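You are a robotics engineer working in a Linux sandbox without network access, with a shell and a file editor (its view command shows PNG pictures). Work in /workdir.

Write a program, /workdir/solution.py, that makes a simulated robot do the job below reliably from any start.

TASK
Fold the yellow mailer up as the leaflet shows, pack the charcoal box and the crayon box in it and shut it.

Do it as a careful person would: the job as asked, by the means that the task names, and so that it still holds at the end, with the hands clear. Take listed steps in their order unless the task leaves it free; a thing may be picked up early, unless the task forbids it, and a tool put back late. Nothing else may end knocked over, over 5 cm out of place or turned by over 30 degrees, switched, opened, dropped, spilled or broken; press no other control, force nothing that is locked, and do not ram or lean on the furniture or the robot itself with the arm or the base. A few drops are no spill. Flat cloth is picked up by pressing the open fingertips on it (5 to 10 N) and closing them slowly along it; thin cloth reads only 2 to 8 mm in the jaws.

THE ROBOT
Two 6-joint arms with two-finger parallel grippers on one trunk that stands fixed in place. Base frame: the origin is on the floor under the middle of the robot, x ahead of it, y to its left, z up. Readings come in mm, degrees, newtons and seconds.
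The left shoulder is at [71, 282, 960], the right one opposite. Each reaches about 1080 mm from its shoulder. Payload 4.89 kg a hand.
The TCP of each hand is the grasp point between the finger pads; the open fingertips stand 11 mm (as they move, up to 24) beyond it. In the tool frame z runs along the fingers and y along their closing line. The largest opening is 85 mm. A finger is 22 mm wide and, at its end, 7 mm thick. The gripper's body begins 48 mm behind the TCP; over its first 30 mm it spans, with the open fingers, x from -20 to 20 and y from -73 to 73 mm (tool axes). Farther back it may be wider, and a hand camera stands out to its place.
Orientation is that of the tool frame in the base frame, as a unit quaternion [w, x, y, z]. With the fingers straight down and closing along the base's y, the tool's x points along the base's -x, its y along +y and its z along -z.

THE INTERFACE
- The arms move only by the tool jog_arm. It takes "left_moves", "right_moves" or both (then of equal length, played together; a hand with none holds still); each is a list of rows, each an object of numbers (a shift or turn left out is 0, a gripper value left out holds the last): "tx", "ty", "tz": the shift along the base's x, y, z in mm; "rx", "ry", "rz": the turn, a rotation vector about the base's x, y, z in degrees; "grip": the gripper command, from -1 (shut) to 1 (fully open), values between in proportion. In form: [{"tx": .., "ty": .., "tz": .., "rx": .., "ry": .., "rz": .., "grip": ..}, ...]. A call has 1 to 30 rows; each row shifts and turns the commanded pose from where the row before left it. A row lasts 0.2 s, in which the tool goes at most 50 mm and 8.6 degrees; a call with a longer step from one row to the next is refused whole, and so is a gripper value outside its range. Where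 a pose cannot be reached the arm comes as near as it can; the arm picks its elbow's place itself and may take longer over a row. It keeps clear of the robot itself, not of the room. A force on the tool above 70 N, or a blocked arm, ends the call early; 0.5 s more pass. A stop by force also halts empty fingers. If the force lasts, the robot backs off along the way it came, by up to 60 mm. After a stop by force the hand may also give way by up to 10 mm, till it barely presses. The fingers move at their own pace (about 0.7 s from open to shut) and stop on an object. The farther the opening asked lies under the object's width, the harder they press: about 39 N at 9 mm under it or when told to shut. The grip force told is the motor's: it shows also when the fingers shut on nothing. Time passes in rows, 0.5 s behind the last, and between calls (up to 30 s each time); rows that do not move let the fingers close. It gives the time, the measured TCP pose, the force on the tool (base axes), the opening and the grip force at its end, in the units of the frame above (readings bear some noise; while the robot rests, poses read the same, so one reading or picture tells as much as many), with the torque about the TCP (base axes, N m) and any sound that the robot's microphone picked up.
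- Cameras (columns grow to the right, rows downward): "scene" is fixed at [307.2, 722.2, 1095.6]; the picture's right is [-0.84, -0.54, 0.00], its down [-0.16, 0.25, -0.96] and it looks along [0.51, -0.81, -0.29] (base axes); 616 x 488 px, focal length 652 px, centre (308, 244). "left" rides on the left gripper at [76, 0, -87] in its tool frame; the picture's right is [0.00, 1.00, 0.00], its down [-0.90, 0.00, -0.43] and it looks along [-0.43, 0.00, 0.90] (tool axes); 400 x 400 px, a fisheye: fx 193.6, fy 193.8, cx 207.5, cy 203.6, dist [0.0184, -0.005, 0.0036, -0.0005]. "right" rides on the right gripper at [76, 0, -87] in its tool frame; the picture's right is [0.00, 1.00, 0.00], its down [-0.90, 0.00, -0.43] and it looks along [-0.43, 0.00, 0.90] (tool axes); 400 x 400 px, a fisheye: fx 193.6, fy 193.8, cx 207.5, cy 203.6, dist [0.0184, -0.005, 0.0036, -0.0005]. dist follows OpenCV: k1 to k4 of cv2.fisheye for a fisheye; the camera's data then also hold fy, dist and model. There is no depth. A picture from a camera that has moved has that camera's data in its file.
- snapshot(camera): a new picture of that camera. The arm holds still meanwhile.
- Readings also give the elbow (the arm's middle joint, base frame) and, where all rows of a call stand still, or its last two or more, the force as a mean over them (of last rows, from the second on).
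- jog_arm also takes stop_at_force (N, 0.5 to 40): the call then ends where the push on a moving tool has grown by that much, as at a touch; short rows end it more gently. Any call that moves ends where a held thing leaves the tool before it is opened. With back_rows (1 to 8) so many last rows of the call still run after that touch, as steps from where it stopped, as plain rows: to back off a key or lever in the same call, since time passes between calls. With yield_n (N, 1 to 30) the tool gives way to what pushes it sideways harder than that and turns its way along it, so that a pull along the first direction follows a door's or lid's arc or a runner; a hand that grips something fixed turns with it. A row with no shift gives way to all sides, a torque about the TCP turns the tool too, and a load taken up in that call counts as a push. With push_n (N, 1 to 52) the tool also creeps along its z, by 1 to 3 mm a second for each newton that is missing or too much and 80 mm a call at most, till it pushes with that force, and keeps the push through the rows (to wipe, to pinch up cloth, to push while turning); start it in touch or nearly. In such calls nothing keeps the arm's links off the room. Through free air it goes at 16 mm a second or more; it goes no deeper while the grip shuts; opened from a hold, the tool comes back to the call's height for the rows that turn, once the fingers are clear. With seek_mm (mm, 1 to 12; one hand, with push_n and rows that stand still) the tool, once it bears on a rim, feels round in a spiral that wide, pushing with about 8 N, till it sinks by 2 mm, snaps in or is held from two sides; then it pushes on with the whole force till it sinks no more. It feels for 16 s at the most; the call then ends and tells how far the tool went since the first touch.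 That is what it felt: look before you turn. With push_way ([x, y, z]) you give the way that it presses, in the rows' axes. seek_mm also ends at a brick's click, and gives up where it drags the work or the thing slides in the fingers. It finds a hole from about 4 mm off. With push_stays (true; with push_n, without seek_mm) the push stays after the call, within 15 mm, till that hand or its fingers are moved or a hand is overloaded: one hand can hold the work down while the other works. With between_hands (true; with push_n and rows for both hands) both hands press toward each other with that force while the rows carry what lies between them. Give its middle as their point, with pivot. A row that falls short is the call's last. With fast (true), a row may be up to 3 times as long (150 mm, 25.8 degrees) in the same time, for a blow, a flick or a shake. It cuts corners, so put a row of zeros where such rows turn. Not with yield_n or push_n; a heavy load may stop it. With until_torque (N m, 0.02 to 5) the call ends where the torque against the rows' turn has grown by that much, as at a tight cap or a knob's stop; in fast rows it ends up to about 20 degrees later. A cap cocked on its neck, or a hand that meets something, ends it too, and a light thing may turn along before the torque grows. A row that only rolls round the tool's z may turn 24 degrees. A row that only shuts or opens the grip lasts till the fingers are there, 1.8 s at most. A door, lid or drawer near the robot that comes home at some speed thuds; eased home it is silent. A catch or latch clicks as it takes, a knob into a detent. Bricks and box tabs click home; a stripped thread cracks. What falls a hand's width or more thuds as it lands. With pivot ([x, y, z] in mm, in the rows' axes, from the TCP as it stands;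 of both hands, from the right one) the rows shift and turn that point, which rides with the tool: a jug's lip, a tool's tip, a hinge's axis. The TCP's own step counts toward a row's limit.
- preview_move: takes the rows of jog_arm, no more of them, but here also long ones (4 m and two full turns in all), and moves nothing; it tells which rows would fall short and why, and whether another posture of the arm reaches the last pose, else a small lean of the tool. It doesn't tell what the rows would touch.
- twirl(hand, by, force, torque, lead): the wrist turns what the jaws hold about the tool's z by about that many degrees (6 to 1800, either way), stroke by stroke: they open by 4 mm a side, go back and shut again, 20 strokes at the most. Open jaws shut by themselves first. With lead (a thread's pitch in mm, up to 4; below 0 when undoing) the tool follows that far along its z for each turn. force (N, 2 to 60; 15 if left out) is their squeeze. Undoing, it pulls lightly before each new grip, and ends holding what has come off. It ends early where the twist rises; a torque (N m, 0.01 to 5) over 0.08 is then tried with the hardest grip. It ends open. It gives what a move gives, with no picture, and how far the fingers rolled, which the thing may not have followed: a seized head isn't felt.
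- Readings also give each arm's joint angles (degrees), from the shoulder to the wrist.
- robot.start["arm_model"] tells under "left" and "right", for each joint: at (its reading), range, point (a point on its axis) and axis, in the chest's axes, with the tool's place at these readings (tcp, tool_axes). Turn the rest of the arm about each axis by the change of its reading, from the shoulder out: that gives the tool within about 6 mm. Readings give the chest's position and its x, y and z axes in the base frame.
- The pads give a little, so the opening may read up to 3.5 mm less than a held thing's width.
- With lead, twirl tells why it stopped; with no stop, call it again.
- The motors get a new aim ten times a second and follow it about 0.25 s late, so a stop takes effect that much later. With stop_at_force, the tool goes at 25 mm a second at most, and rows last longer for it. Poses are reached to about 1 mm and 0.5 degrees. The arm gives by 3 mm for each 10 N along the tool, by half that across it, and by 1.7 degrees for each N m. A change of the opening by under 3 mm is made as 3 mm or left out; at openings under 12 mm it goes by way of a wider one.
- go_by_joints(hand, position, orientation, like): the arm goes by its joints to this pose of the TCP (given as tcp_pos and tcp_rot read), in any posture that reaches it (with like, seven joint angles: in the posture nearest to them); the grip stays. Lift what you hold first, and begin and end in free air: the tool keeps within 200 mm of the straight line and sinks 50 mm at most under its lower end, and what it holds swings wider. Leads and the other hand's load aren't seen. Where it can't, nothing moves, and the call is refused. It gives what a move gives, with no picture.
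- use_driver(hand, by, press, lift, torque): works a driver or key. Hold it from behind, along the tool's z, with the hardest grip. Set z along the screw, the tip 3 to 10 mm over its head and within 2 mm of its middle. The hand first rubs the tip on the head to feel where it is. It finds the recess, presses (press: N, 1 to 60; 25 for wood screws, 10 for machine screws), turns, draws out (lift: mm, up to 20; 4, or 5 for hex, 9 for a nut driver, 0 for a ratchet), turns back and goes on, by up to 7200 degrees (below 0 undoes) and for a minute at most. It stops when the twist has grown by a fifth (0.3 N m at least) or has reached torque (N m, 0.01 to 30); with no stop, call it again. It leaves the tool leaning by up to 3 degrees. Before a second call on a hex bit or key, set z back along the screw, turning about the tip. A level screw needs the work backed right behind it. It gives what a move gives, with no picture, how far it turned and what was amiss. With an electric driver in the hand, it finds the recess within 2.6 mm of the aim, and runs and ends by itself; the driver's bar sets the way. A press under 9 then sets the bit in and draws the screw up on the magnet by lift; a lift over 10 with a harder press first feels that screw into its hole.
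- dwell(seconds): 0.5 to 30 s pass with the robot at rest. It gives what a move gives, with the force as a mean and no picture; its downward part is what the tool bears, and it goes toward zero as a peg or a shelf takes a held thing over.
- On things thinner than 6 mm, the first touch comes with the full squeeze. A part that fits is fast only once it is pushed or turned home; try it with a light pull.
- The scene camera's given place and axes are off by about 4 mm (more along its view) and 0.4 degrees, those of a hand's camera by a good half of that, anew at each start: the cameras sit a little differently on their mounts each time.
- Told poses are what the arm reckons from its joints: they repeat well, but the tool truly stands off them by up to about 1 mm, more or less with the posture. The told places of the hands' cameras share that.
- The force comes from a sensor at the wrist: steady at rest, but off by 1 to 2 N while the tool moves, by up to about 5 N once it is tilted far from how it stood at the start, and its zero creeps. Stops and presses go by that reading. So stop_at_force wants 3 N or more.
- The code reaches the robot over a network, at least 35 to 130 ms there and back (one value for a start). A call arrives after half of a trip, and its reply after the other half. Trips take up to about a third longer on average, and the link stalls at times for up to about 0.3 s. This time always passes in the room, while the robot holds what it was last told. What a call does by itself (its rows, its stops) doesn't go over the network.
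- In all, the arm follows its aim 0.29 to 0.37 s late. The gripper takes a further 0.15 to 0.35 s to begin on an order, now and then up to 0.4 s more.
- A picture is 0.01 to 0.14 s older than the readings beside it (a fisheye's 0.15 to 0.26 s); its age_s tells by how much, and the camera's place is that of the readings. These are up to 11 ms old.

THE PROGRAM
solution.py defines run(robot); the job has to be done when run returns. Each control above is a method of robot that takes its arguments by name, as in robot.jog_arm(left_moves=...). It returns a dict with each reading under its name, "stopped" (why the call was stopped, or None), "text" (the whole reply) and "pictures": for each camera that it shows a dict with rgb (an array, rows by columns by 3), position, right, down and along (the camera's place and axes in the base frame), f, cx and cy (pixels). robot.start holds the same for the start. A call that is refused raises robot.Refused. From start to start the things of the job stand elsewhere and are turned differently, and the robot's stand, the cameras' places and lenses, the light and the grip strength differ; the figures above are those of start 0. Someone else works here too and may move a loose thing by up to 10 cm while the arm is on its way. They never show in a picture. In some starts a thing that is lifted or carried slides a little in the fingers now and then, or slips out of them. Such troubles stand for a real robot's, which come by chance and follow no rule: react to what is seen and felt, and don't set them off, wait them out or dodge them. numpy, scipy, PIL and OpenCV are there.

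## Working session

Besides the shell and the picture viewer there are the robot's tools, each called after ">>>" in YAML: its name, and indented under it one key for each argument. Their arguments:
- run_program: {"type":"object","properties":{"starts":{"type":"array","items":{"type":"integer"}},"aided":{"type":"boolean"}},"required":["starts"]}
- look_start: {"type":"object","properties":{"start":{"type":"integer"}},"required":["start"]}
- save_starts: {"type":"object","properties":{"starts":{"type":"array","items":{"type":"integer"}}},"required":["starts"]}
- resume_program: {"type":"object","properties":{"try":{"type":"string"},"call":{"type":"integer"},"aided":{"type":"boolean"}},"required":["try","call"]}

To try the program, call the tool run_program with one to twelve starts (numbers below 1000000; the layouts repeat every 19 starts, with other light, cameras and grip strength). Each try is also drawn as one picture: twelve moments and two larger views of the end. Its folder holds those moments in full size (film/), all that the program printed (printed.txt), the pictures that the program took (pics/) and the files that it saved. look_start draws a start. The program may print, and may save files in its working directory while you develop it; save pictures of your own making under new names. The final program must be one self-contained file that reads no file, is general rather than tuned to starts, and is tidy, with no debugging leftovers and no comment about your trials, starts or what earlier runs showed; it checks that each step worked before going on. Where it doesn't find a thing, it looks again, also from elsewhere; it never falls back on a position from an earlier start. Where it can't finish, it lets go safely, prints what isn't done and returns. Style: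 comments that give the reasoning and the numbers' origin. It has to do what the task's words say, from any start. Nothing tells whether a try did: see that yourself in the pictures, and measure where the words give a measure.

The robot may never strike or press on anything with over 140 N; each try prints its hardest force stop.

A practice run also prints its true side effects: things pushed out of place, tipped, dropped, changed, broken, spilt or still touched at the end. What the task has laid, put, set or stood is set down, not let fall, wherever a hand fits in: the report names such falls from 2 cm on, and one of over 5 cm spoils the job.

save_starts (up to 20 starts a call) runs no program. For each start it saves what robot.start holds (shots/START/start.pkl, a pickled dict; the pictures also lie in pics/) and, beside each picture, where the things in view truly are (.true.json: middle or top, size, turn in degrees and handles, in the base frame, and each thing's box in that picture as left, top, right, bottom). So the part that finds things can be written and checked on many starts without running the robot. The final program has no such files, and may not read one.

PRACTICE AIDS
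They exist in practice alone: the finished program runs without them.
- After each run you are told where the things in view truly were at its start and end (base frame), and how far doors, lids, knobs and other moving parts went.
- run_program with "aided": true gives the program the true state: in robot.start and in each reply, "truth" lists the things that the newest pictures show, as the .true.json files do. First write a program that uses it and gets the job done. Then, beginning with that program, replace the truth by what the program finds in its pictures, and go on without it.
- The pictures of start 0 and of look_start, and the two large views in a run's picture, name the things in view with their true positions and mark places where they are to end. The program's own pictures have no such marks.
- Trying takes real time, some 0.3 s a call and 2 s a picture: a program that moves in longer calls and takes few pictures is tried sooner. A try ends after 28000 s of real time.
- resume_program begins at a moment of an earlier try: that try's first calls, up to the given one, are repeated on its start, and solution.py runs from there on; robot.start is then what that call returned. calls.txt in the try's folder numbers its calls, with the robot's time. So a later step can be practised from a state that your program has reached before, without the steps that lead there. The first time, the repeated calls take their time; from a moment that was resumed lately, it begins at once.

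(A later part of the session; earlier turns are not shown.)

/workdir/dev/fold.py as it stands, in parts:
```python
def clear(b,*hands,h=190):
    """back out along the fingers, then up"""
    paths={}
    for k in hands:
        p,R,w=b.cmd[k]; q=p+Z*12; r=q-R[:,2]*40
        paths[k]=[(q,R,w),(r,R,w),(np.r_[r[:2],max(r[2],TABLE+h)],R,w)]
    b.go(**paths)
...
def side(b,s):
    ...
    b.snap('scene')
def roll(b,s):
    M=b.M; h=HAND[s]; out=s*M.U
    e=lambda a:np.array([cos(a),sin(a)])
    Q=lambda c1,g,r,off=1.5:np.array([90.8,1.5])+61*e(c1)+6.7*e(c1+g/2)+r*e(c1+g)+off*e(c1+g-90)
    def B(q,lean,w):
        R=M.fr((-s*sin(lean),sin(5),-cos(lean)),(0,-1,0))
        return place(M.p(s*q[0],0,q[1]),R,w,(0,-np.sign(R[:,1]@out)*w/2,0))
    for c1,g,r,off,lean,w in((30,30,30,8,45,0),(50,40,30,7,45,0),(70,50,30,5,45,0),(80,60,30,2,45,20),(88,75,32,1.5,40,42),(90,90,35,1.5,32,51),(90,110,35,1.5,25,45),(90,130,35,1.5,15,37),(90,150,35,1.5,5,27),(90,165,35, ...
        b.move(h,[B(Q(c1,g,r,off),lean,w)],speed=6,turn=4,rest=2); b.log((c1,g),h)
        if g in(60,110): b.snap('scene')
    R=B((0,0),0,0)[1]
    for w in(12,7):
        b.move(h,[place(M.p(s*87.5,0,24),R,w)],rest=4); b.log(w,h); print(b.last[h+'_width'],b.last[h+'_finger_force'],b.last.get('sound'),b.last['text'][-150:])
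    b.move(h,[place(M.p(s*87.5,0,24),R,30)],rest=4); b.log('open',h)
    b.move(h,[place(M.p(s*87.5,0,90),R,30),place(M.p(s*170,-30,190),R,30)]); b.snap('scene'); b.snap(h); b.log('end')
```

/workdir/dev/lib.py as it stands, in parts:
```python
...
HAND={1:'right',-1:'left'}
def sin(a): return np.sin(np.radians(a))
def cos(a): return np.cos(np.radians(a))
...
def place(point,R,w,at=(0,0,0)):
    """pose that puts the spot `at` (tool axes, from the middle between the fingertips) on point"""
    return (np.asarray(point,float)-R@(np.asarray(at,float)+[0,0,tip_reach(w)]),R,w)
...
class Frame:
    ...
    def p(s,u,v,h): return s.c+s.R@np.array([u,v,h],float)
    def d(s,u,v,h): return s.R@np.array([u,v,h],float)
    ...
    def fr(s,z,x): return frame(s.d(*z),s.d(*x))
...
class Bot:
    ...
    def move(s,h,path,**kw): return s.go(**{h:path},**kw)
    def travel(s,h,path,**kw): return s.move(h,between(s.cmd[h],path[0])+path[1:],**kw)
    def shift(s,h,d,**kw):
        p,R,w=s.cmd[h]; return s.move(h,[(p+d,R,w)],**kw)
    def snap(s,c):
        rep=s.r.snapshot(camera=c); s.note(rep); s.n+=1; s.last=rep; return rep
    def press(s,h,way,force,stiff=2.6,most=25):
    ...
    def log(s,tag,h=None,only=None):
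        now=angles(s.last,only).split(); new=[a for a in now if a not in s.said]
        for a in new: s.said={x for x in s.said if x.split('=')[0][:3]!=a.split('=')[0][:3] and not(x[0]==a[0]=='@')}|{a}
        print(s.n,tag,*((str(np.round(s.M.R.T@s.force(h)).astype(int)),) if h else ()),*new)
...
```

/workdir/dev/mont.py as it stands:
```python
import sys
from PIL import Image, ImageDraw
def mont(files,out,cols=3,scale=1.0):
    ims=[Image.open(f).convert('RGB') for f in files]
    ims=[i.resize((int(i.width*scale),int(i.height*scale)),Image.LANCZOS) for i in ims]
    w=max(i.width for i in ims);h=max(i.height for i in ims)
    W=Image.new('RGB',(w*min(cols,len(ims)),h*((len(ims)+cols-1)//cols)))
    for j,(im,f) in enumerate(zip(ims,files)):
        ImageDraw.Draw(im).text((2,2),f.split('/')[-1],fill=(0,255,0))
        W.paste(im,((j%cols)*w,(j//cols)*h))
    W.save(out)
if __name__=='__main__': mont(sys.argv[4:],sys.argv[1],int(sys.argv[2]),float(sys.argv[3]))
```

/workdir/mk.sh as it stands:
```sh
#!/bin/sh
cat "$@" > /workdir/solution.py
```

>>> resume_program:
  try: "015_start0"
  call: 107
  aided: true

```text
start 0: the program ran to its end; ended at 364 s after 63 calls; force stops 0; side effects: kit box is still touched; picture: runs/016_start0/film.png
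truly, at the start (base frame, mm): yellow mailer middle [758.0, -20.0, 741.0], turned 27.0 degrees; charcoal box middle [812.0, 296.0, 748.0], turned -58.0 degrees; yellow mailer inside top [756.0, -17.0, 743.0], turned 27.0 degrees; crayon box middle [900.0, -337.0, 748.0], turned -11.0 degrees; yellow mailer tuck flap middle [647.0, 200.0, 741.0], turned to -0.0 degrees (shut 90.0, open 0.0); yellow mailer right lid wing middle [773.0, 175.0, 741.0], turned to 0.0 degrees (shut 90.0, open 0.0); yellow mailer left inner wall middle [589.0, -105.0, 741.0], turned to 0.0 degrees (shut 90.0, open 0.0); yellow mailer lid middle [682.0, 129.0, 741.0], turned to -0.0 degrees (shut 90.0, open 0.0); yellow mailer left wall top middle [619.0, -90.0, 741.0], turned to -0.0 degrees (shut 90.0, open 0.0); yellow mailer left front ear middle [696.0, -145.0, 741.0], turned to -0.0 degrees (shut 90.0, open 0.0); yellow mailer left outer wall middle [649.0, -75.0, 741.0], turned to -0.0 degrees (shut 90.0, open 0.0); yellow mailer left lid wing middle [591.0, 84.0, 741.0], turned to 0.0 degrees (shut 90.0, open 0.0); yellow mailer right back ear middle [820.0, 104.0, 741.0], turned to 0.0 degrees (shut 90.0, open 0.0); yellow mailer back wall middle [720.0, 55.0, 741.0], turned to -0.0 degrees (shut 90.0, open 0.0); yellow mailer left back ear middle [621.0, 4.0, 741.0], turned to 0.0 degrees (shut 90.0, open 0.0); yellow mailer front wall middle [795.0, -96.0, 741.0], turned to 0.0 degrees (shut 90.0, open 0.0)
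truly, at the end (base frame, mm): yellow mailer middle [643.0, -2.0, 741.0], turned -87.0 degrees; charcoal box middle [700.0, 390.0, 748.0], turned 0.0 degrees; yellow mailer inside top [647.0, -2.0, 743.0], turned -87.0 degrees; crayon box middle [700.0, -390.0, 748.0], turned 0.0 degrees; yellow mailer front wall middle [584.0, -5.0, 771.0], turned to 81.4 degrees (shut 90.0, open 0.0); yellow mailer back wall middle [702.0, 0.0, 772.0], turned to 79.8 degrees (shut 90.0, open 0.0); yellow mailer right front ear middle [612.0, -90.0, 774.0], turned to 92.2 degrees (shut 90.0, open 0.0); yellow mailer right back ear middle [682.0, -88.0, 774.0], turned to 89.9 degrees (shut 90.0, open 0.0); yellow mailer right outer wall middle [648.0, -124.0, 742.0], turned to 0.0 degrees (shut 90.0, open 0.0); yellow mailer lid middle [716.0, 1.0, 853.0], turned to 0.9 degrees (shut 90.0, open 0.0); yellow mailer left front ear middle [604.0, 84.0, 774.0], turned to 87.8 degrees (shut 90.0, open 0.0); yellow mailer left back ear middle [674.0, 88.0, 774.0], turned to 87.2 degrees (shut 90.0, open 0.0); yellow mailer right lid wing middle [710.0, -99.0, 855.0], turned to 27.9 degrees (shut 90.0, open 0.0); yellow mailer left inner wall middle [638.0, 99.0, 808.0], turned to 68.9 degrees (shut 90.0, open 0.0); yellow mailer right wall top middle [650.0, -158.0, 742.0], turned to 0.2 degrees (shut 90.0, open 0.0); yellow mailer left outer wall middle [638.0, 107.0, 766.0], turned to 51.6 degrees (shut 90.0, open 0.0)
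truly, parts that move: yellow mailer tuck flap turns from 90 (shut) to 0 (open) degrees: -0 at the start, -0 to 0.1 on the way, 0.1 at the end; yellow mailer right lid wing turns from 90 (shut) to 0 (open) degrees: 0 at the start, 0 to 27.9 on the way, 27.9 at the end; yellow mailer left inner wall turns from 90 (shut) to 0 (open) degrees: 0 at the start, 0 to 121 on the way, 68.9 at the end; yellow mailer lid turns from 90 (shut) to 0 (open) degrees: -0 at the start, -0 to 1.1 on the way, 0.9 at the end; yellow mailer left wall top turns from 90 (shut) to 0 (open) degrees: -0 at the start, -1.6 to 69.5 on the way, 51.5 at the end; yellow mailer left front ear turns from 90 (shut) to 0 (open) degrees: -0 at the start, -10.8 to 150.3 on the way, 87.8 at the end; yellow mailer left outer wall turns from 90 (shut) to 0 (open) degrees: -0 at the start, -0 to 92.8 on the way, 51.6 at the end; yellow mailer left lid wing turns from 90 (shut) to 0 (open) degrees: 0 at the start, 0 to 0.1 on the way, 0.1 at the end
SHORT 108 left 12 mm 1 deg []
111 in [0 0 0] @642,-2,-87 B=75 F=81 Lbe=-1 Lfe=-11 Lo=0 Lw=0 Rbe=90 Rfe=92 Ro=0 Rt=0 Rw=28 lid=1
114 hold [ 2 -6 25] @643,-2,-87
115 behind [-2 -1  0] Li=0 Lt=0
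116 90 [-2  0  0] F=89 Lfe=88
117 135 [-2  0  0] F=86 Lfe=136
118 150 [-2  0  0] F=82 Lfe=150
121 free [-1 -1 -1] Lfe=88
122 behind [-1 -1  0]
123 90 [-2  0 -1] B=86 Lbe=88
124 135 [-2 -2  0] B=81 Lbe=137
125 150 [-2 -1  0] B=77 Lbe=150
128 free [-1  0 -1] Lbe=88
130 ears
141 edge [-11   0   4]
r 55.25275399480655
142 lift [-11   1   2] Li=10 Lt=9
143 lift [-11  -1   5] Li=26 Lt=14
144 let go Li=8 Lt=0
146 (15, 25) [-2 -1 -2] Li=17 Lo=15 Lt=8
147 (30, 35) [-2 -1 -1] Lo=34
148 (45, 50) [-2  0 -1] Li=16 Lo=56
149 (55, 65) [-2 -1  0] Li=15 Lo=73 Lt=7
150 rest Li=6 Lo=24 Lt=-2
152 (30, 30) [-1  0 -1] Li=8 Lo=40 Lt=0
153 (50, 40) [-2  0 -1] Li=10 Lo=60 Lt=2
154 (70, 50) [-2 -1 -1] Li=11 Lo=82 Lt=4
155 (80, 60) [-2 -1  3] Lbe=92 Lfe=92 Li=21 Lo=91 Lt=12
157 (88, 75) [-2  1  2] F=81 Lbe=102 Lfe=110 Li=24 Lo=93 Lt=41
158 (90, 90) [-2  0  2] Lbe=101 Lfe=108 Lt=61
159 (90, 110) [-1 -1  4] Lfe=99 Li=36 Lo=92 Lt=70
161 (90, 130) [0 0 3] Lbe=98 Lfe=96 Li=64 Lo=91 Lt=65
STOP 162 stopped in row 5 (left hand): the held thing left the tool; the commanded pose is now the measured one
163 (90, 150) [-2  2  2] Lbe=91 Lfe=89 Li=89 Lo=89 Lt=60
164 (90, 165) [1 0 3] @643,-3,-87 B=78 Lbe=89 Li=108 Lt=53
165 12 [ 6 -2 11] Lbe=90 Li=114 Lo=90 Lt=56
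15.1 10.0 None bout the tool's z of: [190.0, -150.0]
chest position: [-0.4, 0.0, 960.0]
chest axes: [[1.0, 0.0, 0.0003], [0.0, 1.0, 0.0001], [-0.0003, -0.0001, 1.0]]
166 7 [-1 -1 11] B=79 Lfe=90 Li=121 Lt=57
10.1 10.2 None  turn about the tool's z of: [190.0, -150.0]
chest position: [-0.4, 0.1, 960.0]
chest axes: [[1.0, 0.0, 0.0003], [0.0, 1.0, 0.0], [-0.0003, 0.0, 1.0]]
167 open [ 1 -1  0] B=80 Lbe=89 Lfe=89 Li=112 Lt=52
170 end @643,-2,-87 Lbe=87 Lfe=88 Li=69 Lo=52
```

```bash
cd /workdir && ls runs/016_start0/pics/*.png | tail -7; python3 dev/mont.py v/m.png 3 0.75 $(ls runs/016_start0/pics/*.png | tail -6)
```

```text
runs/016_start0/pics/165_scene.png
runs/016_start0/pics/166_left.png
runs/016_start0/pics/189_scene.png
runs/016_start0/pics/194_scene.png
runs/016_start0/pics/198_scene.png
runs/016_start0/pics/207_scene.png
runs/016_start0/pics/208_left.png
```

View /workdir/v/m.png

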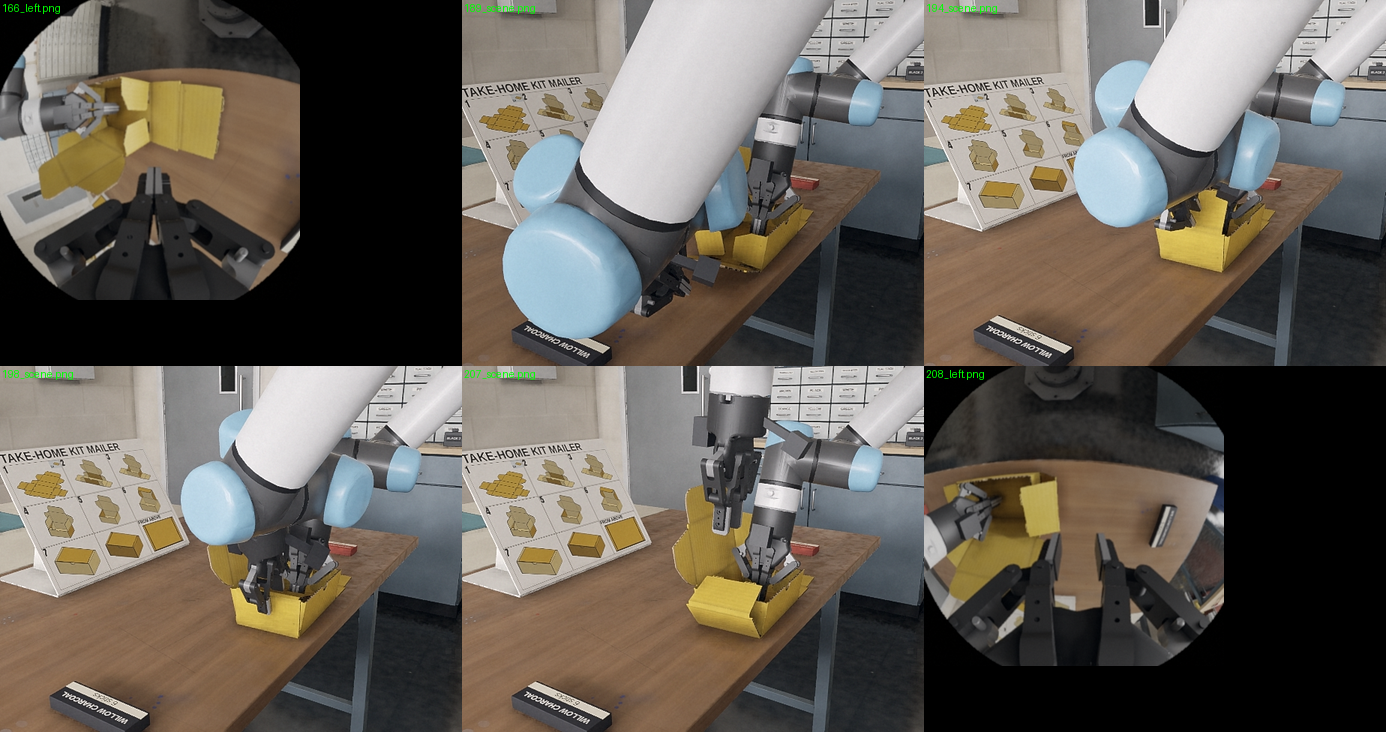

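```bash
cd /workdir && python3 - <<'E'
s=open('dev/fold.py').read()
s=s[:s.index("def roll")]+'''def roll(b,s):
    M=b.M; h=HAND[s]; out=s*M.U
    e=lambda a:np.array([cos(a),sin(a)])
    Q=lambda c1,g,r,off=1.5:np.array([90.8,1.5])+61*e(c1)+6.7*e(c1+g/2)+r*e(c1+g)+off*e(c1+g-90)
    def B(q,lean,w):
        R=M.fr((-s*sin(lean),sin(5),-cos(lean)),(0,-1,0))
        return place(M.p(s*q[0],0,q[1]),R,w,(0,-np.sign(R[:,1]@out)*w/2,0))
    b.move(h,[B(Q(*k),45,0) for k in((30,30,30,8),(50,40,30,7),(70,50,30,5))],speed=8)
    for c1,g,r,lean in((76,60,36,45),(80,80,40,38),(84,100,40,30),(86,120,40,22),(88,135,40,14),(88,150,40,6),(89,160,40,0),(89,168,40,0),(89,174,40,0)):
        q=Q(c1,g,r)
        # pad A's tip on the outer wall's face
        n=e(c1-90); w=(1.5-(q-[90.8,1.5])@n)/(e(-lean)@n) if g>60 else 20
        b.move(h,[B(q,lean,w)],speed=6,turn=4,rest=3); b.log((c1,g,round(w),b.last[h+'_width'],b.last[h+'_finger_force']),h)
    R=B((0,0),0,0)[1]
    for w,hh in((8,23),(8,20),(8,17),(4,17),(4,14)):
        b.move(h,[place(M.p(s*87.5,0,hh),R,w)],rest=4); b.log((w,hh,b.last[h+'_width'],b.last[h+'_finger_force']),h); heard(b)
    b.move(h,[place(M.p(s*87.5,0,24),R,30)],rest=4); b.log('open',h)
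    b.move(h,[place(M.p(s*87.5,0,90),R,30),place(M.p(s*170,-30,190),R,30)]); b.snap('scene'); b.snap(h); b.log('end')
def heard(b):
    for l in b.last['text'].split('\\n'):
        if any(k in l for k in('sound','click','heard')): print('   ',l[:120])
'''
open('dev/fold.py','w').write(s)
E
cat > dev/m.py <<'E'
def run(robot):
    b=Bot(robot); b.n=151; b.M=Frame((642.6,-2.3),-87.3); M=b.M
    for h in('left','right'): b.cmd[h]=b.cmd[h][:2]+(0,)
    roll(b,-1)
E
./mk.sh dev/lib.py dev/setup.py dev/fold.py dev/m.py
```

```text
(no output)
```

>>> resume_program:
  try: "016_start0"
  call: 151
  aided: true

```text
start 0: the program ran to its end; ended at 366 s after 19 calls; force stops 0; side effects: kit box is still touched; picture: runs/017_start0/film.png
truly, at the start (base frame, mm): yellow mailer middle [758.0, -20.0, 741.0], turned 27.0 degrees; charcoal box middle [812.0, 296.0, 748.0], turned -58.0 degrees; yellow mailer inside top [756.0, -17.0, 743.0], turned 27.0 degrees; crayon box middle [900.0, -337.0, 748.0], turned -11.0 degrees; yellow mailer tuck flap middle [647.0, 200.0, 741.0], turned to -0.0 degrees (shut 90.0, open 0.0); yellow mailer right lid wing middle [773.0, 175.0, 741.0], turned to 0.0 degrees (shut 90.0, open 0.0); yellow mailer left inner wall middle [589.0, -105.0, 741.0], turned to 0.0 degrees (shut 90.0, open 0.0); yellow mailer lid middle [682.0, 129.0, 741.0], turned to -0.0 degrees (shut 90.0, open 0.0); yellow mailer left wall top middle [619.0, -90.0, 741.0], turned to -0.0 degrees (shut 90.0, open 0.0); yellow mailer left front ear middle [696.0, -145.0, 741.0], turned to -0.0 degrees (shut 90.0, open 0.0); yellow mailer left outer wall middle [649.0, -75.0, 741.0], turned to -0.0 degrees (shut 90.0, open 0.0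); yellow mailer left lid wing middle [591.0, 84.0, 741.0], turned to 0.0 degrees (shut 90.0, open 0.0); yellow mailer right back ear middle [820.0, 104.0, 741.0], turned to 0.0 degrees (shut 90.0, open 0.0); yellow mailer back wall middle [720.0, 55.0, 741.0], turned to -0.0 degrees (shut 90.0, open 0.0); yellow mailer left back ear middle [621.0, 4.0, 741.0], turned to 0.0 degrees (shut 90.0, open 0.0); yellow mailer front wall middle [795.0, -96.0, 741.0], turned to 0.0 degrees (shut 90.0, open 0.0)
truly, at the end (base frame, mm): yellow mailer middle [643.0, -2.0, 741.0], turned -87.0 degrees; charcoal box middle [700.0, 390.0, 748.0], turned 0.0 degrees; yellow mailer inside top [647.0, -2.0, 743.0], turned -87.0 degrees; crayon box middle [700.0, -390.0, 748.0], turned 0.0 degrees; yellow mailer front wall middle [585.0, -5.0, 771.0], turned to 81.3 degrees (shut 90.0, open 0.0); yellow mailer back wall middle [702.0, 1.0, 772.0], turned to 80.6 degrees (shut 90.0, open 0.0); yellow mailer right front ear middle [613.0, -90.0, 774.0], turned to 92.3 degrees (shut 90.0, open 0.0); yellow mailer right back ear middle [683.0, -88.0, 774.0], turned to 89.9 degrees (shut 90.0, open 0.0); yellow mailer right outer wall middle [649.0, -123.0, 742.0], turned to 0.0 degrees (shut 90.0, open 0.0); yellow mailer lid middle [715.0, 1.0, 854.0], turned to 0.9 degrees (shut 90.0, open 0.0); yellow mailer left front ear middle [604.0, 84.0, 774.0], turned to 87.8 degrees (shut 90.0, open 0.0); yellow mailer left back ear middle [674.0, 88.0, 774.0], turned to 87.4 degrees (shut 90.0, open 0.0); yellow mailer left inner wall middle [638.0, 99.0, 807.0], turned to 70.7 degrees (shut 90.0, open 0.0); yellow mailer right lid wing middle [710.0, -98.0, 855.0], turned to 27.9 degrees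 (shut 90.0, open 0.0); yellow mailer right wall top middle [651.0, -157.0, 742.0], turned to 0.2 degrees (shut 90.0, open 0.0); yellow mailer left outer wall middle [638.0, 108.0, 766.0], turned to 51.5 degrees (shut 90.0, open 0.0)
truly, parts that move: yellow mailer tuck flap turns from 90 (shut) to 0 (open) degrees: -0 at the start, -0 to 0.1 on the way, 0.1 at the end; yellow mailer right lid wing turns from 90 (shut) to 0 (open) degrees: 0 at the start, 0 to 27.9 on the way, 27.9 at the end; yellow mailer left inner wall turns from 90 (shut) to 0 (open) degrees: 0 at the start, 0 to 120.7 on the way, 70.7 at the end; yellow mailer lid turns from 90 (shut) to 0 (open) degrees: -0 at the start, -0 to 1.1 on the way, 0.9 at the end; yellow mailer left wall top turns from 90 (shut) to 0 (open) degrees: -0 at the start, -1.6 to 68.8 on the way, 53.6 at the end; yellow mailer left front ear turns from 90 (shut) to 0 (open) degrees: -0 at the start, -10.8 to 150.3 on the way, 87.8 at the end; yellow mailer left outer wall turns from 90 (shut) to 0 (open) degrees: -0 at the start, -0 to 92.2 on the way, 51.5 at the end; yellow mailer left lid wing turns from 90 (shut) to 0 (open) degrees: 0 at the start, 0 to 0.1 on the way, 0.1 at the end
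153 (76, 60, 20, 19.4, 0.0) [-3 -1  0] @643,-2,-87 B=77 F=82 Lbe=92 Lfe=93 Li=18 Lo=91 Lt=10 Lw=0 Rbe=90 Rfe=92 Ro=0 lid=1
154 (80, 80, 51, 51.5, 1.2) [-1  1  2] F=81 Lbe=97 Lfe=101 Li=25 Lo=92 Lt=33
155 (84, 100, 51, 51.5, 0.2) [-3  0  2] Lbe=100 Lfe=104 Li=26 Lt=60
156 (86, 120, 45, 45.7, 0.3) [-1  1  3] B=78 Lfe=97 Li=43 Lo=91 Lt=69
157 (88, 135, 38, 38.5, 1.2) [0 1 2] Lbe=97 Lfe=94 Li=65 Lt=65
158 (88, 150, 29, 29.9, 0.9) [0 0 3] Lbe=92 Lfe=89 Li=85 Lo=90 Lt=62
159 (89, 160, 23, 24.1, 2.5) [-1  2  3] Lbe=90 Li=98 Lo=89 Lt=59
160 (89, 168, 18, 19.1, 4.7) [-1  1  5] Lbe=89 Li=107 Lt=57
161 (89, 174, 14, 16.6, 7.7) [ 0 -1  6] B=79 Lbe=90 Li=112 Lo=90
162 (8, 23, 10.4, 8.6) [ 0 -1  5] Lfe=90 Li=121
163 (8, 20, 9.7, 7.3) [-2 -2 10] B=80 Li=120 Lt=58
164 (8, 17, 9.4, 4.9) [-1  2  6] Lt=60
165 (4, 17, 9.4, 24.4) [-1  3  6] Li=119
166 (4, 14, 9.4, 24.3) [-4 -1 13]
167 open [1 0 0] B=81 Lbe=89 Lfe=89 Li=108 Lo=89 Lt=54
170 end Lbe=87 Lfe=88 Li=71 Lo=52 Rt=0 Rw=28
```

```bash
cd /workdir && cat >> dev/fold.py <<'E'
def nudge(b,s,e,angs=(92,),wait=3):
    M=b.M; h=HAND[s]
    R=M.fr((-s*.78,-e*.45,-.43),(0,-.8,.6)) if e>0 else M.fr((-s*.5,.45,-.74),(0,-1,0))
    def T(a,u=62,t=48):
        m=M.d(0,e*sin(a),-cos(a))
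        return place(M.p(s*u,e*(54+t*cos(a)),1.5+t*sin(a))+m*(1.5+11*abs(m@R[:,0])+6.5*abs(m@R[:,1])),R,0)
    p=T(55)
    b.travel(h,[(p[0]-R[:,2]*90+Z*60,R,0),(p[0]-R[:,2]*90,R,0),p])
    for a in angs:
        b.move(h,[T(a)],speed=6,rest=5*wait); b.log(('nudge',a),h)
        b.move(h,[T(60)],speed=8,rest=3); b.log('back')
    b.move(h,[(p[0]-R[:,2]*90,R,0),(p[0]-R[:,2]*90+Z*60,R,0)])
E
cat > dev/m.py <<'E'
def run(robot):
    b=Bot(robot); b.n=151; b.M=Frame((642.6,-2.3),-87.3); M=b.M
    for h in('left','right'): b.cmd[h]=b.cmd[h][:2]+(0,)
    p0=b.cmd['left']; b.shift('left',Z*100)
    nudge(b,-1,-1,(90,95,100)); b.shift('left',M.d(-100,0,0)); nudge(b,-1,1,(90,95,100))
    b.travel('left',[(p0[0]+Z*100,p0[1],0),p0])
    roll(b,-1)
E
./mk.sh dev/lib.py dev/setup.py dev/fold.py dev/m.py
```

```text
(no output)
```

>>> resume_program:
  try: "017_start0"
  call: 151
  aided: true

```text
start 0: the program ran to its end; ended at 425 s after 38 calls; force stops 0; side effects: kit box is still touched; picture: runs/018_start0/film.png
truly, at the start (base frame, mm): yellow mailer middle [758.0, -20.0, 741.0], turned 27.0 degrees; charcoal box middle [812.0, 296.0, 748.0], turned -58.0 degrees; yellow mailer inside top [756.0, -17.0, 743.0], turned 27.0 degrees; crayon box middle [900.0, -337.0, 748.0], turned -11.0 degrees; yellow mailer tuck flap middle [647.0, 200.0, 741.0], turned to -0.0 degrees (shut 90.0, open 0.0); yellow mailer right lid wing middle [773.0, 175.0, 741.0], turned to 0.0 degrees (shut 90.0, open 0.0); yellow mailer left inner wall middle [589.0, -105.0, 741.0], turned to 0.0 degrees (shut 90.0, open 0.0); yellow mailer lid middle [682.0, 129.0, 741.0], turned to -0.0 degrees (shut 90.0, open 0.0); yellow mailer left wall top middle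 [619.0, -90.0, 741.0], turned to -0.0 degrees (shut 90.0, open 0.0); yellow mailer left front ear middle [696.0, -145.0, 741.0], turned to -0.0 degrees (shut 90.0, open 0.0); yellow mailer left outer wall middle [649.0, -75.0, 741.0], turned to -0.0 degrees (shut 90.0, open 0.0); yellow mailer left lid wing middle [591.0, 84.0, 741.0], turned to 0.0 degrees (shut 90.0, open 0.0); yellow mailer right back ear middle [820.0, 104.0, 741.0], turned to 0.0 degrees (shut 90.0, open 0.0); yellow mailer back wall middle [720.0, 55.0, 741.0], turned to -0.0 degrees (shut 90.0, open 0.0); yellow mailer left back ear middle [621.0, 4.0, 741.0], turned to 0.0 degrees (shut 90.0, open 0.0); yellow mailer front wall middle [795.0, -96.0, 741.0], turned to 0.0 degrees (shut 90.0, open 0.0)
truly, at the end (base frame, mm): yellow mailer middle [642.0, -2.0, 741.0], turned -85.0 degrees; charcoal box middle [700.0, 390.0, 748.0], turned 0.0 degrees; yellow mailer inside top [646.0, -2.0, 743.0], turned -85.0 degrees; crayon box middle [700.0, -390.0, 748.0], turned 0.0 degrees; yellow mailer front wall middle [587.0, -7.0, 772.0], turned to 86.6 degrees (shut 90.0, open 0.0); yellow mailer back wall middle [700.0, 3.0, 772.0], turned to 83.2 degrees (shut 90.0, open 0.0); yellow mailer right front ear middle [617.0, -91.0, 772.0], turned to 92.2 degrees (shut 90.0, open 0.0); yellow mailer right back ear middle [683.0, -86.0, 773.0], turned to 89.9 degrees (shut 90.0, open 0.0); yellow mailer right outer wall middle [652.0, -123.0, 742.0], turned to 0.0 degrees (shut 90.0, open 0.0); yellow mailer lid middle [710.0, 4.0, 854.0], turned to -1.1 degrees (shut 90.0, open 0.0); yellow mailer left front ear middle [603.0, 83.0, 772.0], turned to 87.8 degrees (shut 90.0, open 0.0); yellow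 mailer right lid wing middle [708.0, -96.0, 856.0], turned to 27.8 degrees (shut 90.0, open 0.0); yellow mailer left inner wall middle [634.0, 98.0, 809.0], turned to 48.1 degrees (shut 90.0, open 0.0); yellow mailer right wall top middle [655.0, -157.0, 742.0], turned to 0.2 degrees (shut 90.0, open 0.0); yellow mailer left outer wall middle [633.0, 108.0, 766.0], turned to 51.5 degrees (shut 90.0, open 0.0); yellow mailer left wall top middle [632.0, 125.0, 793.0], turned to 54.2 degrees (shut 90.0, open 0.0)
truly, parts that move: yellow mailer tuck flap turns from 90 (shut) to 0 (open) degrees: -0 at the start, -0 to -0 on the way, -0 at the end; yellow mailer right lid wing turns from 90 (shut) to 0 (open) degrees: 0 at the start, 0 to 27.9 on the way, 27.8 at the end; yellow mailer left inner wall turns from 90 (shut) to 0 (open) degrees: 0 at the start, 0 to 83.9 on the way, 48.1 at the end; yellow mailer lid turns from 90 (shut) to 0 (open) degrees: -0 at the start, -5.4 to 0.9 on the way, -1.1 at the end; yellow mailer left wall top turns from 90 (shut) to 0 (open) degrees: -0 at the start, -0 to 54.2 on the way, 54.2 at the end; yellow mailer left front ear turns from 90 (shut) to 0 (open) degrees: -0 at the start, -0 to 90.2 on the way, 87.8 at the end; yellow mailer left outer wall turns from 90 (shut) to 0 (open) degrees: -0 at the start, -0 to 90.4 on the way, 51.5 at the end; yellow mailer left lid wing turns from 90 (shut) to 0 (open) degrees: 0 at the start, 0 to 0.1 on the way, 0.1 at the end
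154 ('nudge', 90) [-1  0 -1] @643,-2,-87 B=77 F=89 Lbe=88 Lfe=88 Li=6 Lo=24 Rbe=90 Rfe=92 Ro=0 Rt=0 Rw=28 lid=1
155 back F=87
156 ('nudge', 95) [-1 -3 -1] @644,-2,-88 F=91
157 back F=87
158 ('nudge', 100) [-1 -5 -2] @646,-3,-89 F=92
159 back F=87
163 ('nudge', 90) [ 0  3 -3] @645,-3,-88 B=91 Lo=25 Lw=0 lid=-4
164 back B=83 lid=-1
165 ('nudge', 95) [ 0  4 -4] @644,-2,-87 B=92 lid=-5
166 back B=83 lid=-1
167 ('nudge', 100) [-1  6 -4] @642,-2,-85 B=92 lid=-5
168 back B=83 lid=-1
172 (76, 60, 20, 19.4, 0.1) [-3  0  0] Lbe=90 Lfe=90 Li=18 Lo=90
173 (80, 80, 51, 51.5, 1.3) [-1  0  3] Li=25
174 (84, 100, 51, 51.5, 0.7) [-2  0  2]
175 (86, 120, 45, 45.7, 1.2) [ 0 -1  2]
176 (88, 135, 38, 38.2, 0.9) [0 1 2] B=84 Li=36
177 (88, 150, 29, 29.2, 1.3) [0 1 2] Li=53
178 (89, 160, 23, 24.1, 2.0) [-1  1  4] B=85 Li=62
179 (89, 168, 18, 20.9, 8.9) [ 0 -2  7] Lbe=89 Lfe=89 Li=68 Lo=89
SHORT 180 left 7 mm 1 deg []
180 (89, 174, 14, 20.2, 18.6) [ 2 -1  8] Li=71
181 (8, 23, 18.4, 36.0) [ 4 -2 10] Li=80
182 (8, 20, 18.0, 35.4) [ 5 -3 16] Li=81
183 (8, 17, 18.0, 34.5) [ 4 -5 23] Li=82
184 (4, 17, 17.6, 33.3) [ 3 -4 23] Li=83
185 (4, 14, 17.6, 32.2) [ 2 -4 29] Li=84
186 open [ 1 -1  0] B=84 Li=81
189 end B=83 Lbe=88 Lfe=88 Li=48 Lo=52
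```

```bash
cd /workdir && python3 - <<'E'
s=open('dev/fold.py').read()
s=s.replace("""(88,150,40,6),(89,160,40,0),(89,168,40,0),(89,174,40,0)):""","""(88,150,40,6),(89,160,40,0)):""")
s=s.replace("""    for w,hh in((8,23),(8,20),(8,17),(4,17),(4,14)):""","""    b.snap(h); b.snap('scene'); b.log('seen',h)
    for w,hh in((19,26),(16,27),(13,28),(10,29),(7,29),(7,27),(7,25),(4,23)):""")
s=s.replace("""b.move(h,[place(M.p(s*87.5,0,hh),R,w)],rest=4); b.log((w,hh""","""b.move(h,[place(M.p(s*(92.3-max(w,9.6)/2),0,hh),R,w)],rest=4); b.log((w,hh""")
open('dev/fold.py','w').write(s)
E
cat > dev/m.py <<'E'
def run(robot):
    b=Bot(robot); b.n=170; b.M=Frame((642,-2),-85.2); M=b.M
    for h in('left','right'): b.cmd[h]=b.cmd[h][:2]+(0,)
    b.snap('left')
    roll(b,-1)
E
./mk.sh dev/lib.py dev/setup.py dev/fold.py dev/m.py
```

```text
(no output)
```

>>> resume_program:
  try: "018_start0"
  call: 170
  aided: true

```text
start 0: the program crashed; ended at 409 s after 11 calls; force stops 0; side effects: kit box is still touched; kit box left side is still touched; kit box left inner is still touched; picture: runs/019_start0/film.png
truly, at the start (base frame, mm): yellow mailer middle [758.0, -20.0, 741.0], turned 27.0 degrees; charcoal box middle [812.0, 296.0, 748.0], turned -58.0 degrees; yellow mailer inside top [756.0, -17.0, 743.0], turned 27.0 degrees; crayon box middle [900.0, -337.0, 748.0], turned -11.0 degrees; yellow mailer tuck flap middle [647.0, 200.0, 741.0], turned to -0.0 degrees (shut 90.0, open 0.0); yellow mailer right lid wing middle [773.0, 175.0, 741.0], turned to 0.0 degrees (shut 90.0, open 0.0); yellow mailer left inner wall middle [589.0, -105.0, 741.0], turned to 0.0 degrees (shut 90.0, open 0.0); yellow mailer lid middle [682.0, 129.0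, 741.0], turned to -0.0 degrees (shut 90.0, open 0.0); yellow mailer left wall top middle [619.0, -90.0, 741.0], turned to -0.0 degrees (shut 90.0, open 0.0); yellow mailer left front ear middle [696.0, -145.0, 741.0], turned to -0.0 degrees (shut 90.0, open 0.0); yellow mailer left outer wall middle [649.0, -75.0, 741.0], turned to -0.0 degrees (shut 90.0, open 0.0); yellow mailer left lid wing middle [591.0, 84.0, 741.0], turned to 0.0 degrees (shut 90.0, open 0.0); yellow mailer right back ear middle [820.0, 104.0, 741.0], turned to 0.0 degrees (shut 90.0, open 0.0); yellow mailer back wall middle [720.0, 55.0, 741.0], turned to -0.0 degrees (shut 90.0, open 0.0); yellow mailer left back ear middle [621.0, 4.0, 741.0], turned to 0.0 degrees (shut 90.0, open 0.0); yellow mailer front wall middle [795.0, -96.0, 741.0], turned to 0.0 degrees (shut 90.0, open 0.0)
truly, at the end (base frame, mm): yellow mailer middle [642.0, -2.0, 741.0], turned -85.0 degrees; charcoal box middle [700.0, 390.0, 748.0], turned 0.0 degrees; yellow mailer inside top [646.0, -2.0, 743.0], turned -85.0 degrees; crayon box middle [700.0, -390.0, 748.0], turned 0.0 degrees; yellow mailer left wall top middle [635.0, 85.0, 802.0], turned to 93.9 degrees (shut 90.0, open 0.0); yellow mailer left inner wall middle [636.0, 70.0, 774.0], turned to 63.7 degrees (shut 90.0, open 0.0); yellow mailer left outer wall middle [635.0, 89.0, 772.0], turned to 89.5 degrees (shut 90.0, open 0.0); yellow mailer left front ear middle [603.0, 83.0, 772.0], turned to 89.4 degrees (shut 90.0, open 0.0); yellow mailer front wall middle [587.0, -7.0, 772.0], turned to 86.6 degrees (shut 90.0, open 0.0); yellow mailer back wall middle [699.0, 3.0, 772.0], turned to 84.7 degrees (shut 90.0, open 0.0); yellow mailer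 right front ear middle [617.0, -91.0, 772.0], turned to 92.2 degrees (shut 90.0, open 0.0); yellow mailer right back ear middle [682.0, -87.0, 773.0], turned to 89.9 degrees (shut 90.0, open 0.0); yellow mailer left lid wing middle [699.0, 105.0, 855.0], turned to 0.1 degrees (shut 90.0, open 0.0); yellow mailer right outer wall middle [652.0, -123.0, 742.0], turned to 0.0 degrees (shut 90.0, open 0.0); yellow mailer lid middle [707.0, 3.0, 854.0], turned to -1.1 degrees (shut 90.0, open 0.0); yellow mailer right lid wing middle [705.0, -97.0, 856.0], turned to 27.8 degrees (shut 90.0, open 0.0)
truly, parts that move: yellow mailer tuck flap turns from 90 (shut) to 0 (open) degrees: -0 at the start, -0 to -0 on the way, -0 at the end; yellow mailer right lid wing turns from 90 (shut) to 0 (open) degrees: 0 at the start, 0 to 27.9 on the way, 27.8 at the end; yellow mailer left inner wall turns from 90 (shut) to 0 (open) degrees: 0 at the start, 0 to 63.7 on the way, 63.7 at the end; yellow mailer lid turns from 90 (shut) to 0 (open) degrees: -0 at the start, -5.4 to 0.9 on the way, -1.1 at the end; yellow mailer left wall top turns from 90 (shut) to 0 (open) degrees: -0 at the start, -0 to 93.9 on the way, 93.9 at the end; yellow mailer left front ear turns from 90 (shut) to 0 (open) degrees: -0 at the start, -0 to 90.1 on the way, 89.4 at the end; yellow mailer left outer wall turns from 90 (shut) to 0 (open) degrees: -0 at the start, -0 to 90.4 on the way, 89.5 at the end; yellow mailer left lid wing turns from 90 (shut) to 0 (open) degrees: 0 at the start, 0 to 0.1 on the way, 0.1 at the end
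173 (76, 60, 20, 19.4, 0.0) [-3  0  0] @642,-2,-85 B=83 F=87 Lbe=90 Lfe=90 Li=18 Lo=90 Lw=0 Rbe=90 Rfe=92 Ro=0 Rw=28 lid=-1
174 (80, 80, 51, 51.5, 1.0) [-1 -1  3] Li=25
175 (84, 100, 51, 51.1, 0.3) [-2  0  1] Li=24
176 (86, 120, 45, 45.7, 0.0) [-1  0  2] B=84
177 (88, 135, 38, 37.4, 0.5) [0 0 3] Li=39
178 (88, 150, 29, 29.9, 0.5) [1 0 2] Li=55
179 (89, 160, 23, 23.0, 1.1) [1 1 2] B=85 Lbe=89 Li=64
Traceback (most recent call last):
  File "solution.py", line 307, in run
    roll(b,-1)
    ~~~~^^^^^^
  File "solution.py", line 283, in roll
    b.snap(h); b.snap('scene'); b.log('seen',h)
                                ~~~~~^^^^^^^^^^
  File "solution.py", line 110, in log
    print(s.n,tag,*((str(np.round(s.M.R.T@s.force(h)).astype(int)),) if h else ()),*new)
                                          ~~~~~~~^^^
  File "solution.py", line 57, in force
    def force(s,h): return np.array(s.last[h+'_ft_force'],float)
                                    ~~~~~~^^^^^^^^^^^^^^^
KeyError: 'left_ft_force'
```

```bash
cd /workdir && python3 - <<'E'
s=open('dev/lib.py').read()
s=s.replace("s.n+=1; s.last=rep; return rep","s.n+=1; s.last={**s.last,**rep}; return rep")
open('dev/lib.py','w').write(s)
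E
./mk.sh dev/lib.py dev/setup.py dev/fold.py dev/m.py
```

```text
(no output)
```

>>> resume_program:
  try: "019_start0"
  call: 170
  aided: true

```text
start 0: the program ran to its end; ended at 429 s after 23 calls; force stops 0; side effects: kit box is still touched; picture: runs/020_start0/film.png
truly, at the start (base frame, mm): yellow mailer middle [758.0, -20.0, 741.0], turned 27.0 degrees; charcoal box middle [812.0, 296.0, 748.0], turned -58.0 degrees; yellow mailer inside top [756.0, -17.0, 743.0], turned 27.0 degrees; crayon box middle [900.0, -337.0, 748.0], turned -11.0 degrees; yellow mailer tuck flap middle [647.0, 200.0, 741.0], turned to -0.0 degrees (shut 90.0, open 0.0); yellow mailer right lid wing middle [773.0, 175.0, 741.0], turned to 0.0 degrees (shut 90.0, open 0.0); yellow mailer left inner wall middle [589.0, -105.0, 741.0], turned to 0.0 degrees (shut 90.0, open 0.0); yellow mailer lid middle [682.0, 129.0, 741.0], turned to -0.0 degrees (shut 90.0, open 0.0); yellow mailer left wall top middle [619.0, -90.0, 741.0], turned to -0.0 degrees (shut 90.0, open 0.0); yellow mailer left front ear middle [696.0, -145.0, 741.0], turned to -0.0 degrees (shut 90.0, open 0.0); yellow mailer left outer wall middle [649.0, -75.0, 741.0], turned to -0.0 degrees (shut 90.0, open 0.0); yellow mailer left lid wing middle [591.0, 84.0, 741.0], turned to 0.0 degrees (shut 90.0, open 0.0); yellow mailer right back ear middle [820.0, 104.0, 741.0], turned to 0.0 degrees (shut 90.0, open 0.0); yellow mailer back wall middle [720.0, 55.0, 741.0], turned to -0.0 degrees (shut 90.0, open 0.0); yellow mailer left back ear middle [621.0, 4.0, 741.0], turned to 0.0 degrees (shut 90.0, open 0.0); yellow mailer front wall middle [795.0, -96.0, 741.0], turned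 to 0.0 degrees (shut 90.0, open 0.0)
truly, at the end (base frame, mm): yellow mailer middle [642.0, -2.0, 741.0], turned -85.0 degrees; charcoal box middle [700.0, 390.0, 748.0], turned 0.0 degrees; yellow mailer inside top [646.0, -2.0, 743.0], turned -85.0 degrees; crayon box middle [700.0, -390.0, 748.0], turned 0.0 degrees; yellow mailer front wall middle [587.0, -7.0, 772.0], turned to 86.6 degrees (shut 90.0, open 0.0); yellow mailer back wall middle [699.0, 3.0, 772.0], turned to 84.5 degrees (shut 90.0, open 0.0); yellow mailer right front ear middle [618.0, -91.0, 772.0], turned to 92.2 degrees (shut 90.0, open 0.0); yellow mailer right back ear middle [683.0, -86.0, 773.0], turned to 89.9 degrees (shut 90.0, open 0.0); yellow mailer right outer wall middle [652.0, -123.0, 742.0], turned to 0.0 degrees (shut 90.0, open 0.0); yellow mailer left inner wall middle [635.0, 82.0, 774.0], turned to 101.7 degrees (shut 90.0, open 0.0); yellow mailer lid middle [708.0, 4.0, 854.0], turned to -1.1 degrees (shut 90.0, open 0.0); yellow mailer left outer wall middle [635.0, 89.0, 772.0], turned to 89.6 degrees (shut 90.0, open 0.0); yellow mailer left front ear middle [603.0, 83.0, 772.0], turned to 89.5 degrees (shut 90.0, open 0.0); yellow mailer left wall top middle [635.0, 85.0, 803.0], turned to 77.5 degrees (shut 90.0, open 0.0); yellow mailer right lid wing middle [706.0, -96.0, 856.0], turned to 27.8 degrees (shut 90.0, open 0.0); yellow mailer right wall top middle [655.0, -157.0, 742.0], turned to 0.2 degrees (shut 90.0, open 0.0)
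truly, parts that move: yellow mailer tuck flap turns from 90 (shut) to 0 (open) degrees: -0 at the start, -0 to -0 on the way, -0 at the end; yellow mailer right lid wing turns from 90 (shut) to 0 (open) degrees: 0 at the start, 0 to 27.8 on the way, 27.8 at the end; yellow mailer left inner wall turns from 90 (shut) to 0 (open) degrees: 0 at the start, 0 to 109.3 on the way, 101.7 at the end; yellow mailer lid turns from 90 (shut) to 0 (open) degrees: -0 at the start, -1.1 to -0 on the way, -1.1 at the end; yellow mailer left wall top turns from 90 (shut) to 0 (open) degrees: -0 at the start, -1.5 to 93.7 on the way, 77.5 at the end; yellow mailer left front ear turns from 90 (shut) to 0 (open) degrees: -0 at the start, -0 to 90.2 on the way, 89.5 at the end; yellow mailer left outer wall turns from 90 (shut) to 0 (open) degrees: -0 at the start, -0 to 90.4 on the way, 89.6 at the end; yellow mailer left lid wing turns from 90 (shut) to 0 (open) degrees: 0 at the start, 0 to 0.1 on the way, 0.1 at the end
173 (76, 60, 20, 19.4, 0.0) [-2 -1  1] @642,-2,-85 B=83 F=87 Lbe=90 Lfe=90 Li=18 Lo=90 Lw=0 Rbe=90 Rfe=92 Ro=0 Rw=28 lid=-1
174 (80, 80, 51, 51.5, 0.9) [-1 -1  3] Li=25
175 (84, 100, 51, 51.1, 0.3) [-2  0  1] Li=24
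176 (86, 120, 45, 45.7, 0.0) [-1  0  2] B=84
177 (88, 135, 38, 38.2, 0.5) [0 0 2] Li=39
178 (88, 150, 29, 29.9, 0.5) [1 1 2] Li=55
179 (89, 160, 23, 23.0, 1.3) [1 1 2] B=85 Lbe=89 Lfe=89 Li=64 Lo=89
181 seen [1 1 2] Lt=94
182 (19, 26, 20.9, 3.2) [0 0 2] Li=68
183 (16, 27, 20.2, 10.7) [ 4  2 -1] Li=72 Lt=91
184 (13, 28, 18.0, 14.0) [ 6  0 -2] Li=83 Lt=84
185 (10, 29, 13.3, 10.9) [4 1 0] Li=101 Lt=72
186 (7, 29, 9.7, 8.2) [ 0  1 -1] Lfe=90 Li=109 Lo=90 Lt=71
187 (7, 27, 9.7, 8.8) [-1  1  3]
188 (7, 25, 9.7, 8.1) [-1  0  8] Lt=72
189 (4, 23, 9.7, 18.0) [-1 -1 10] Li=103 Lt=77
190 open [-1  1  0] B=84 Li=102 Lt=78
193 end Rt=0
```

```bash
cd /workdir
python3 - <<'E'
s=open('dev/fold.py').read()
a=s.index("    b.snap(h); b.snap('scene'); b.log('seen',h)"); b=s.index("def heard")
s=s[:a]+'''    b.snap(h); b.snap('scene'); b.log('seen',h)
    for w,hh in((19,26),(16,27),(13,28),(10,29),(7,29),(5,26),(5,23),(5,20),(5,17)):
        b.move(h,[place(M.p(s*(92.3-max(w,9.6)/2),0,hh),R,w)],rest=4); b.log((w,hh,b.last[h+'_width'],b.last[h+'_finger_force']),h); heard(b)
def let_go(b,s):
    M=b.M; h=HAND[s]; R=b.cmd[h][1]
    b.move(h,[place(M.p(s*87.5,0,22),R,5)]); b.move(h,[place(M.p(s*87.5,0,24),R,30)],rest=4); b.log('open',h)
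    b.move(h,[place(M.p(s*87.5,0,90),R,30),place(M.p(s*170,-30,190),R,30)])
'''+s[b:]
open('dev/fold.py','w').write(s)
E
cat > dev/m.py <<'E'
def run(robot):
    b=Bot(robot); b.n=188; b.M=Frame((642,-2),-85.2); M=b.M
    R=M.fr((0,sin(5),-1),(0,-1,0)); h='left'
    b.cmd['left']=place(M.p(-87.5,0,25),R,7); b.cmd['right']=b.cmd['right'][:2]+(0,)
    for w,hh in((5,23),(5,20),(5,17)):
        b.move(h,[place(M.p(-87.5,0,hh),R,w)],rest=4); b.log((w,hh,b.last[h+'_width'],b.last[h+'_finger_force']),h); heard(b)
    print(b.last.keys())
    clear(b,'right'); b.shift('right',M.d(120,-20,0)); b.snap('right'); b.log('out')
    side(b,1); roll(b,1); let_go(b,1); let_go(b,-1)
    b.snap('left'); b.snap('right'); b.snap('scene'); b.log('end')
E
./mk.sh dev/lib.py dev/setup.py dev/fold.py dev/m.py
```

```text
(no output)
```

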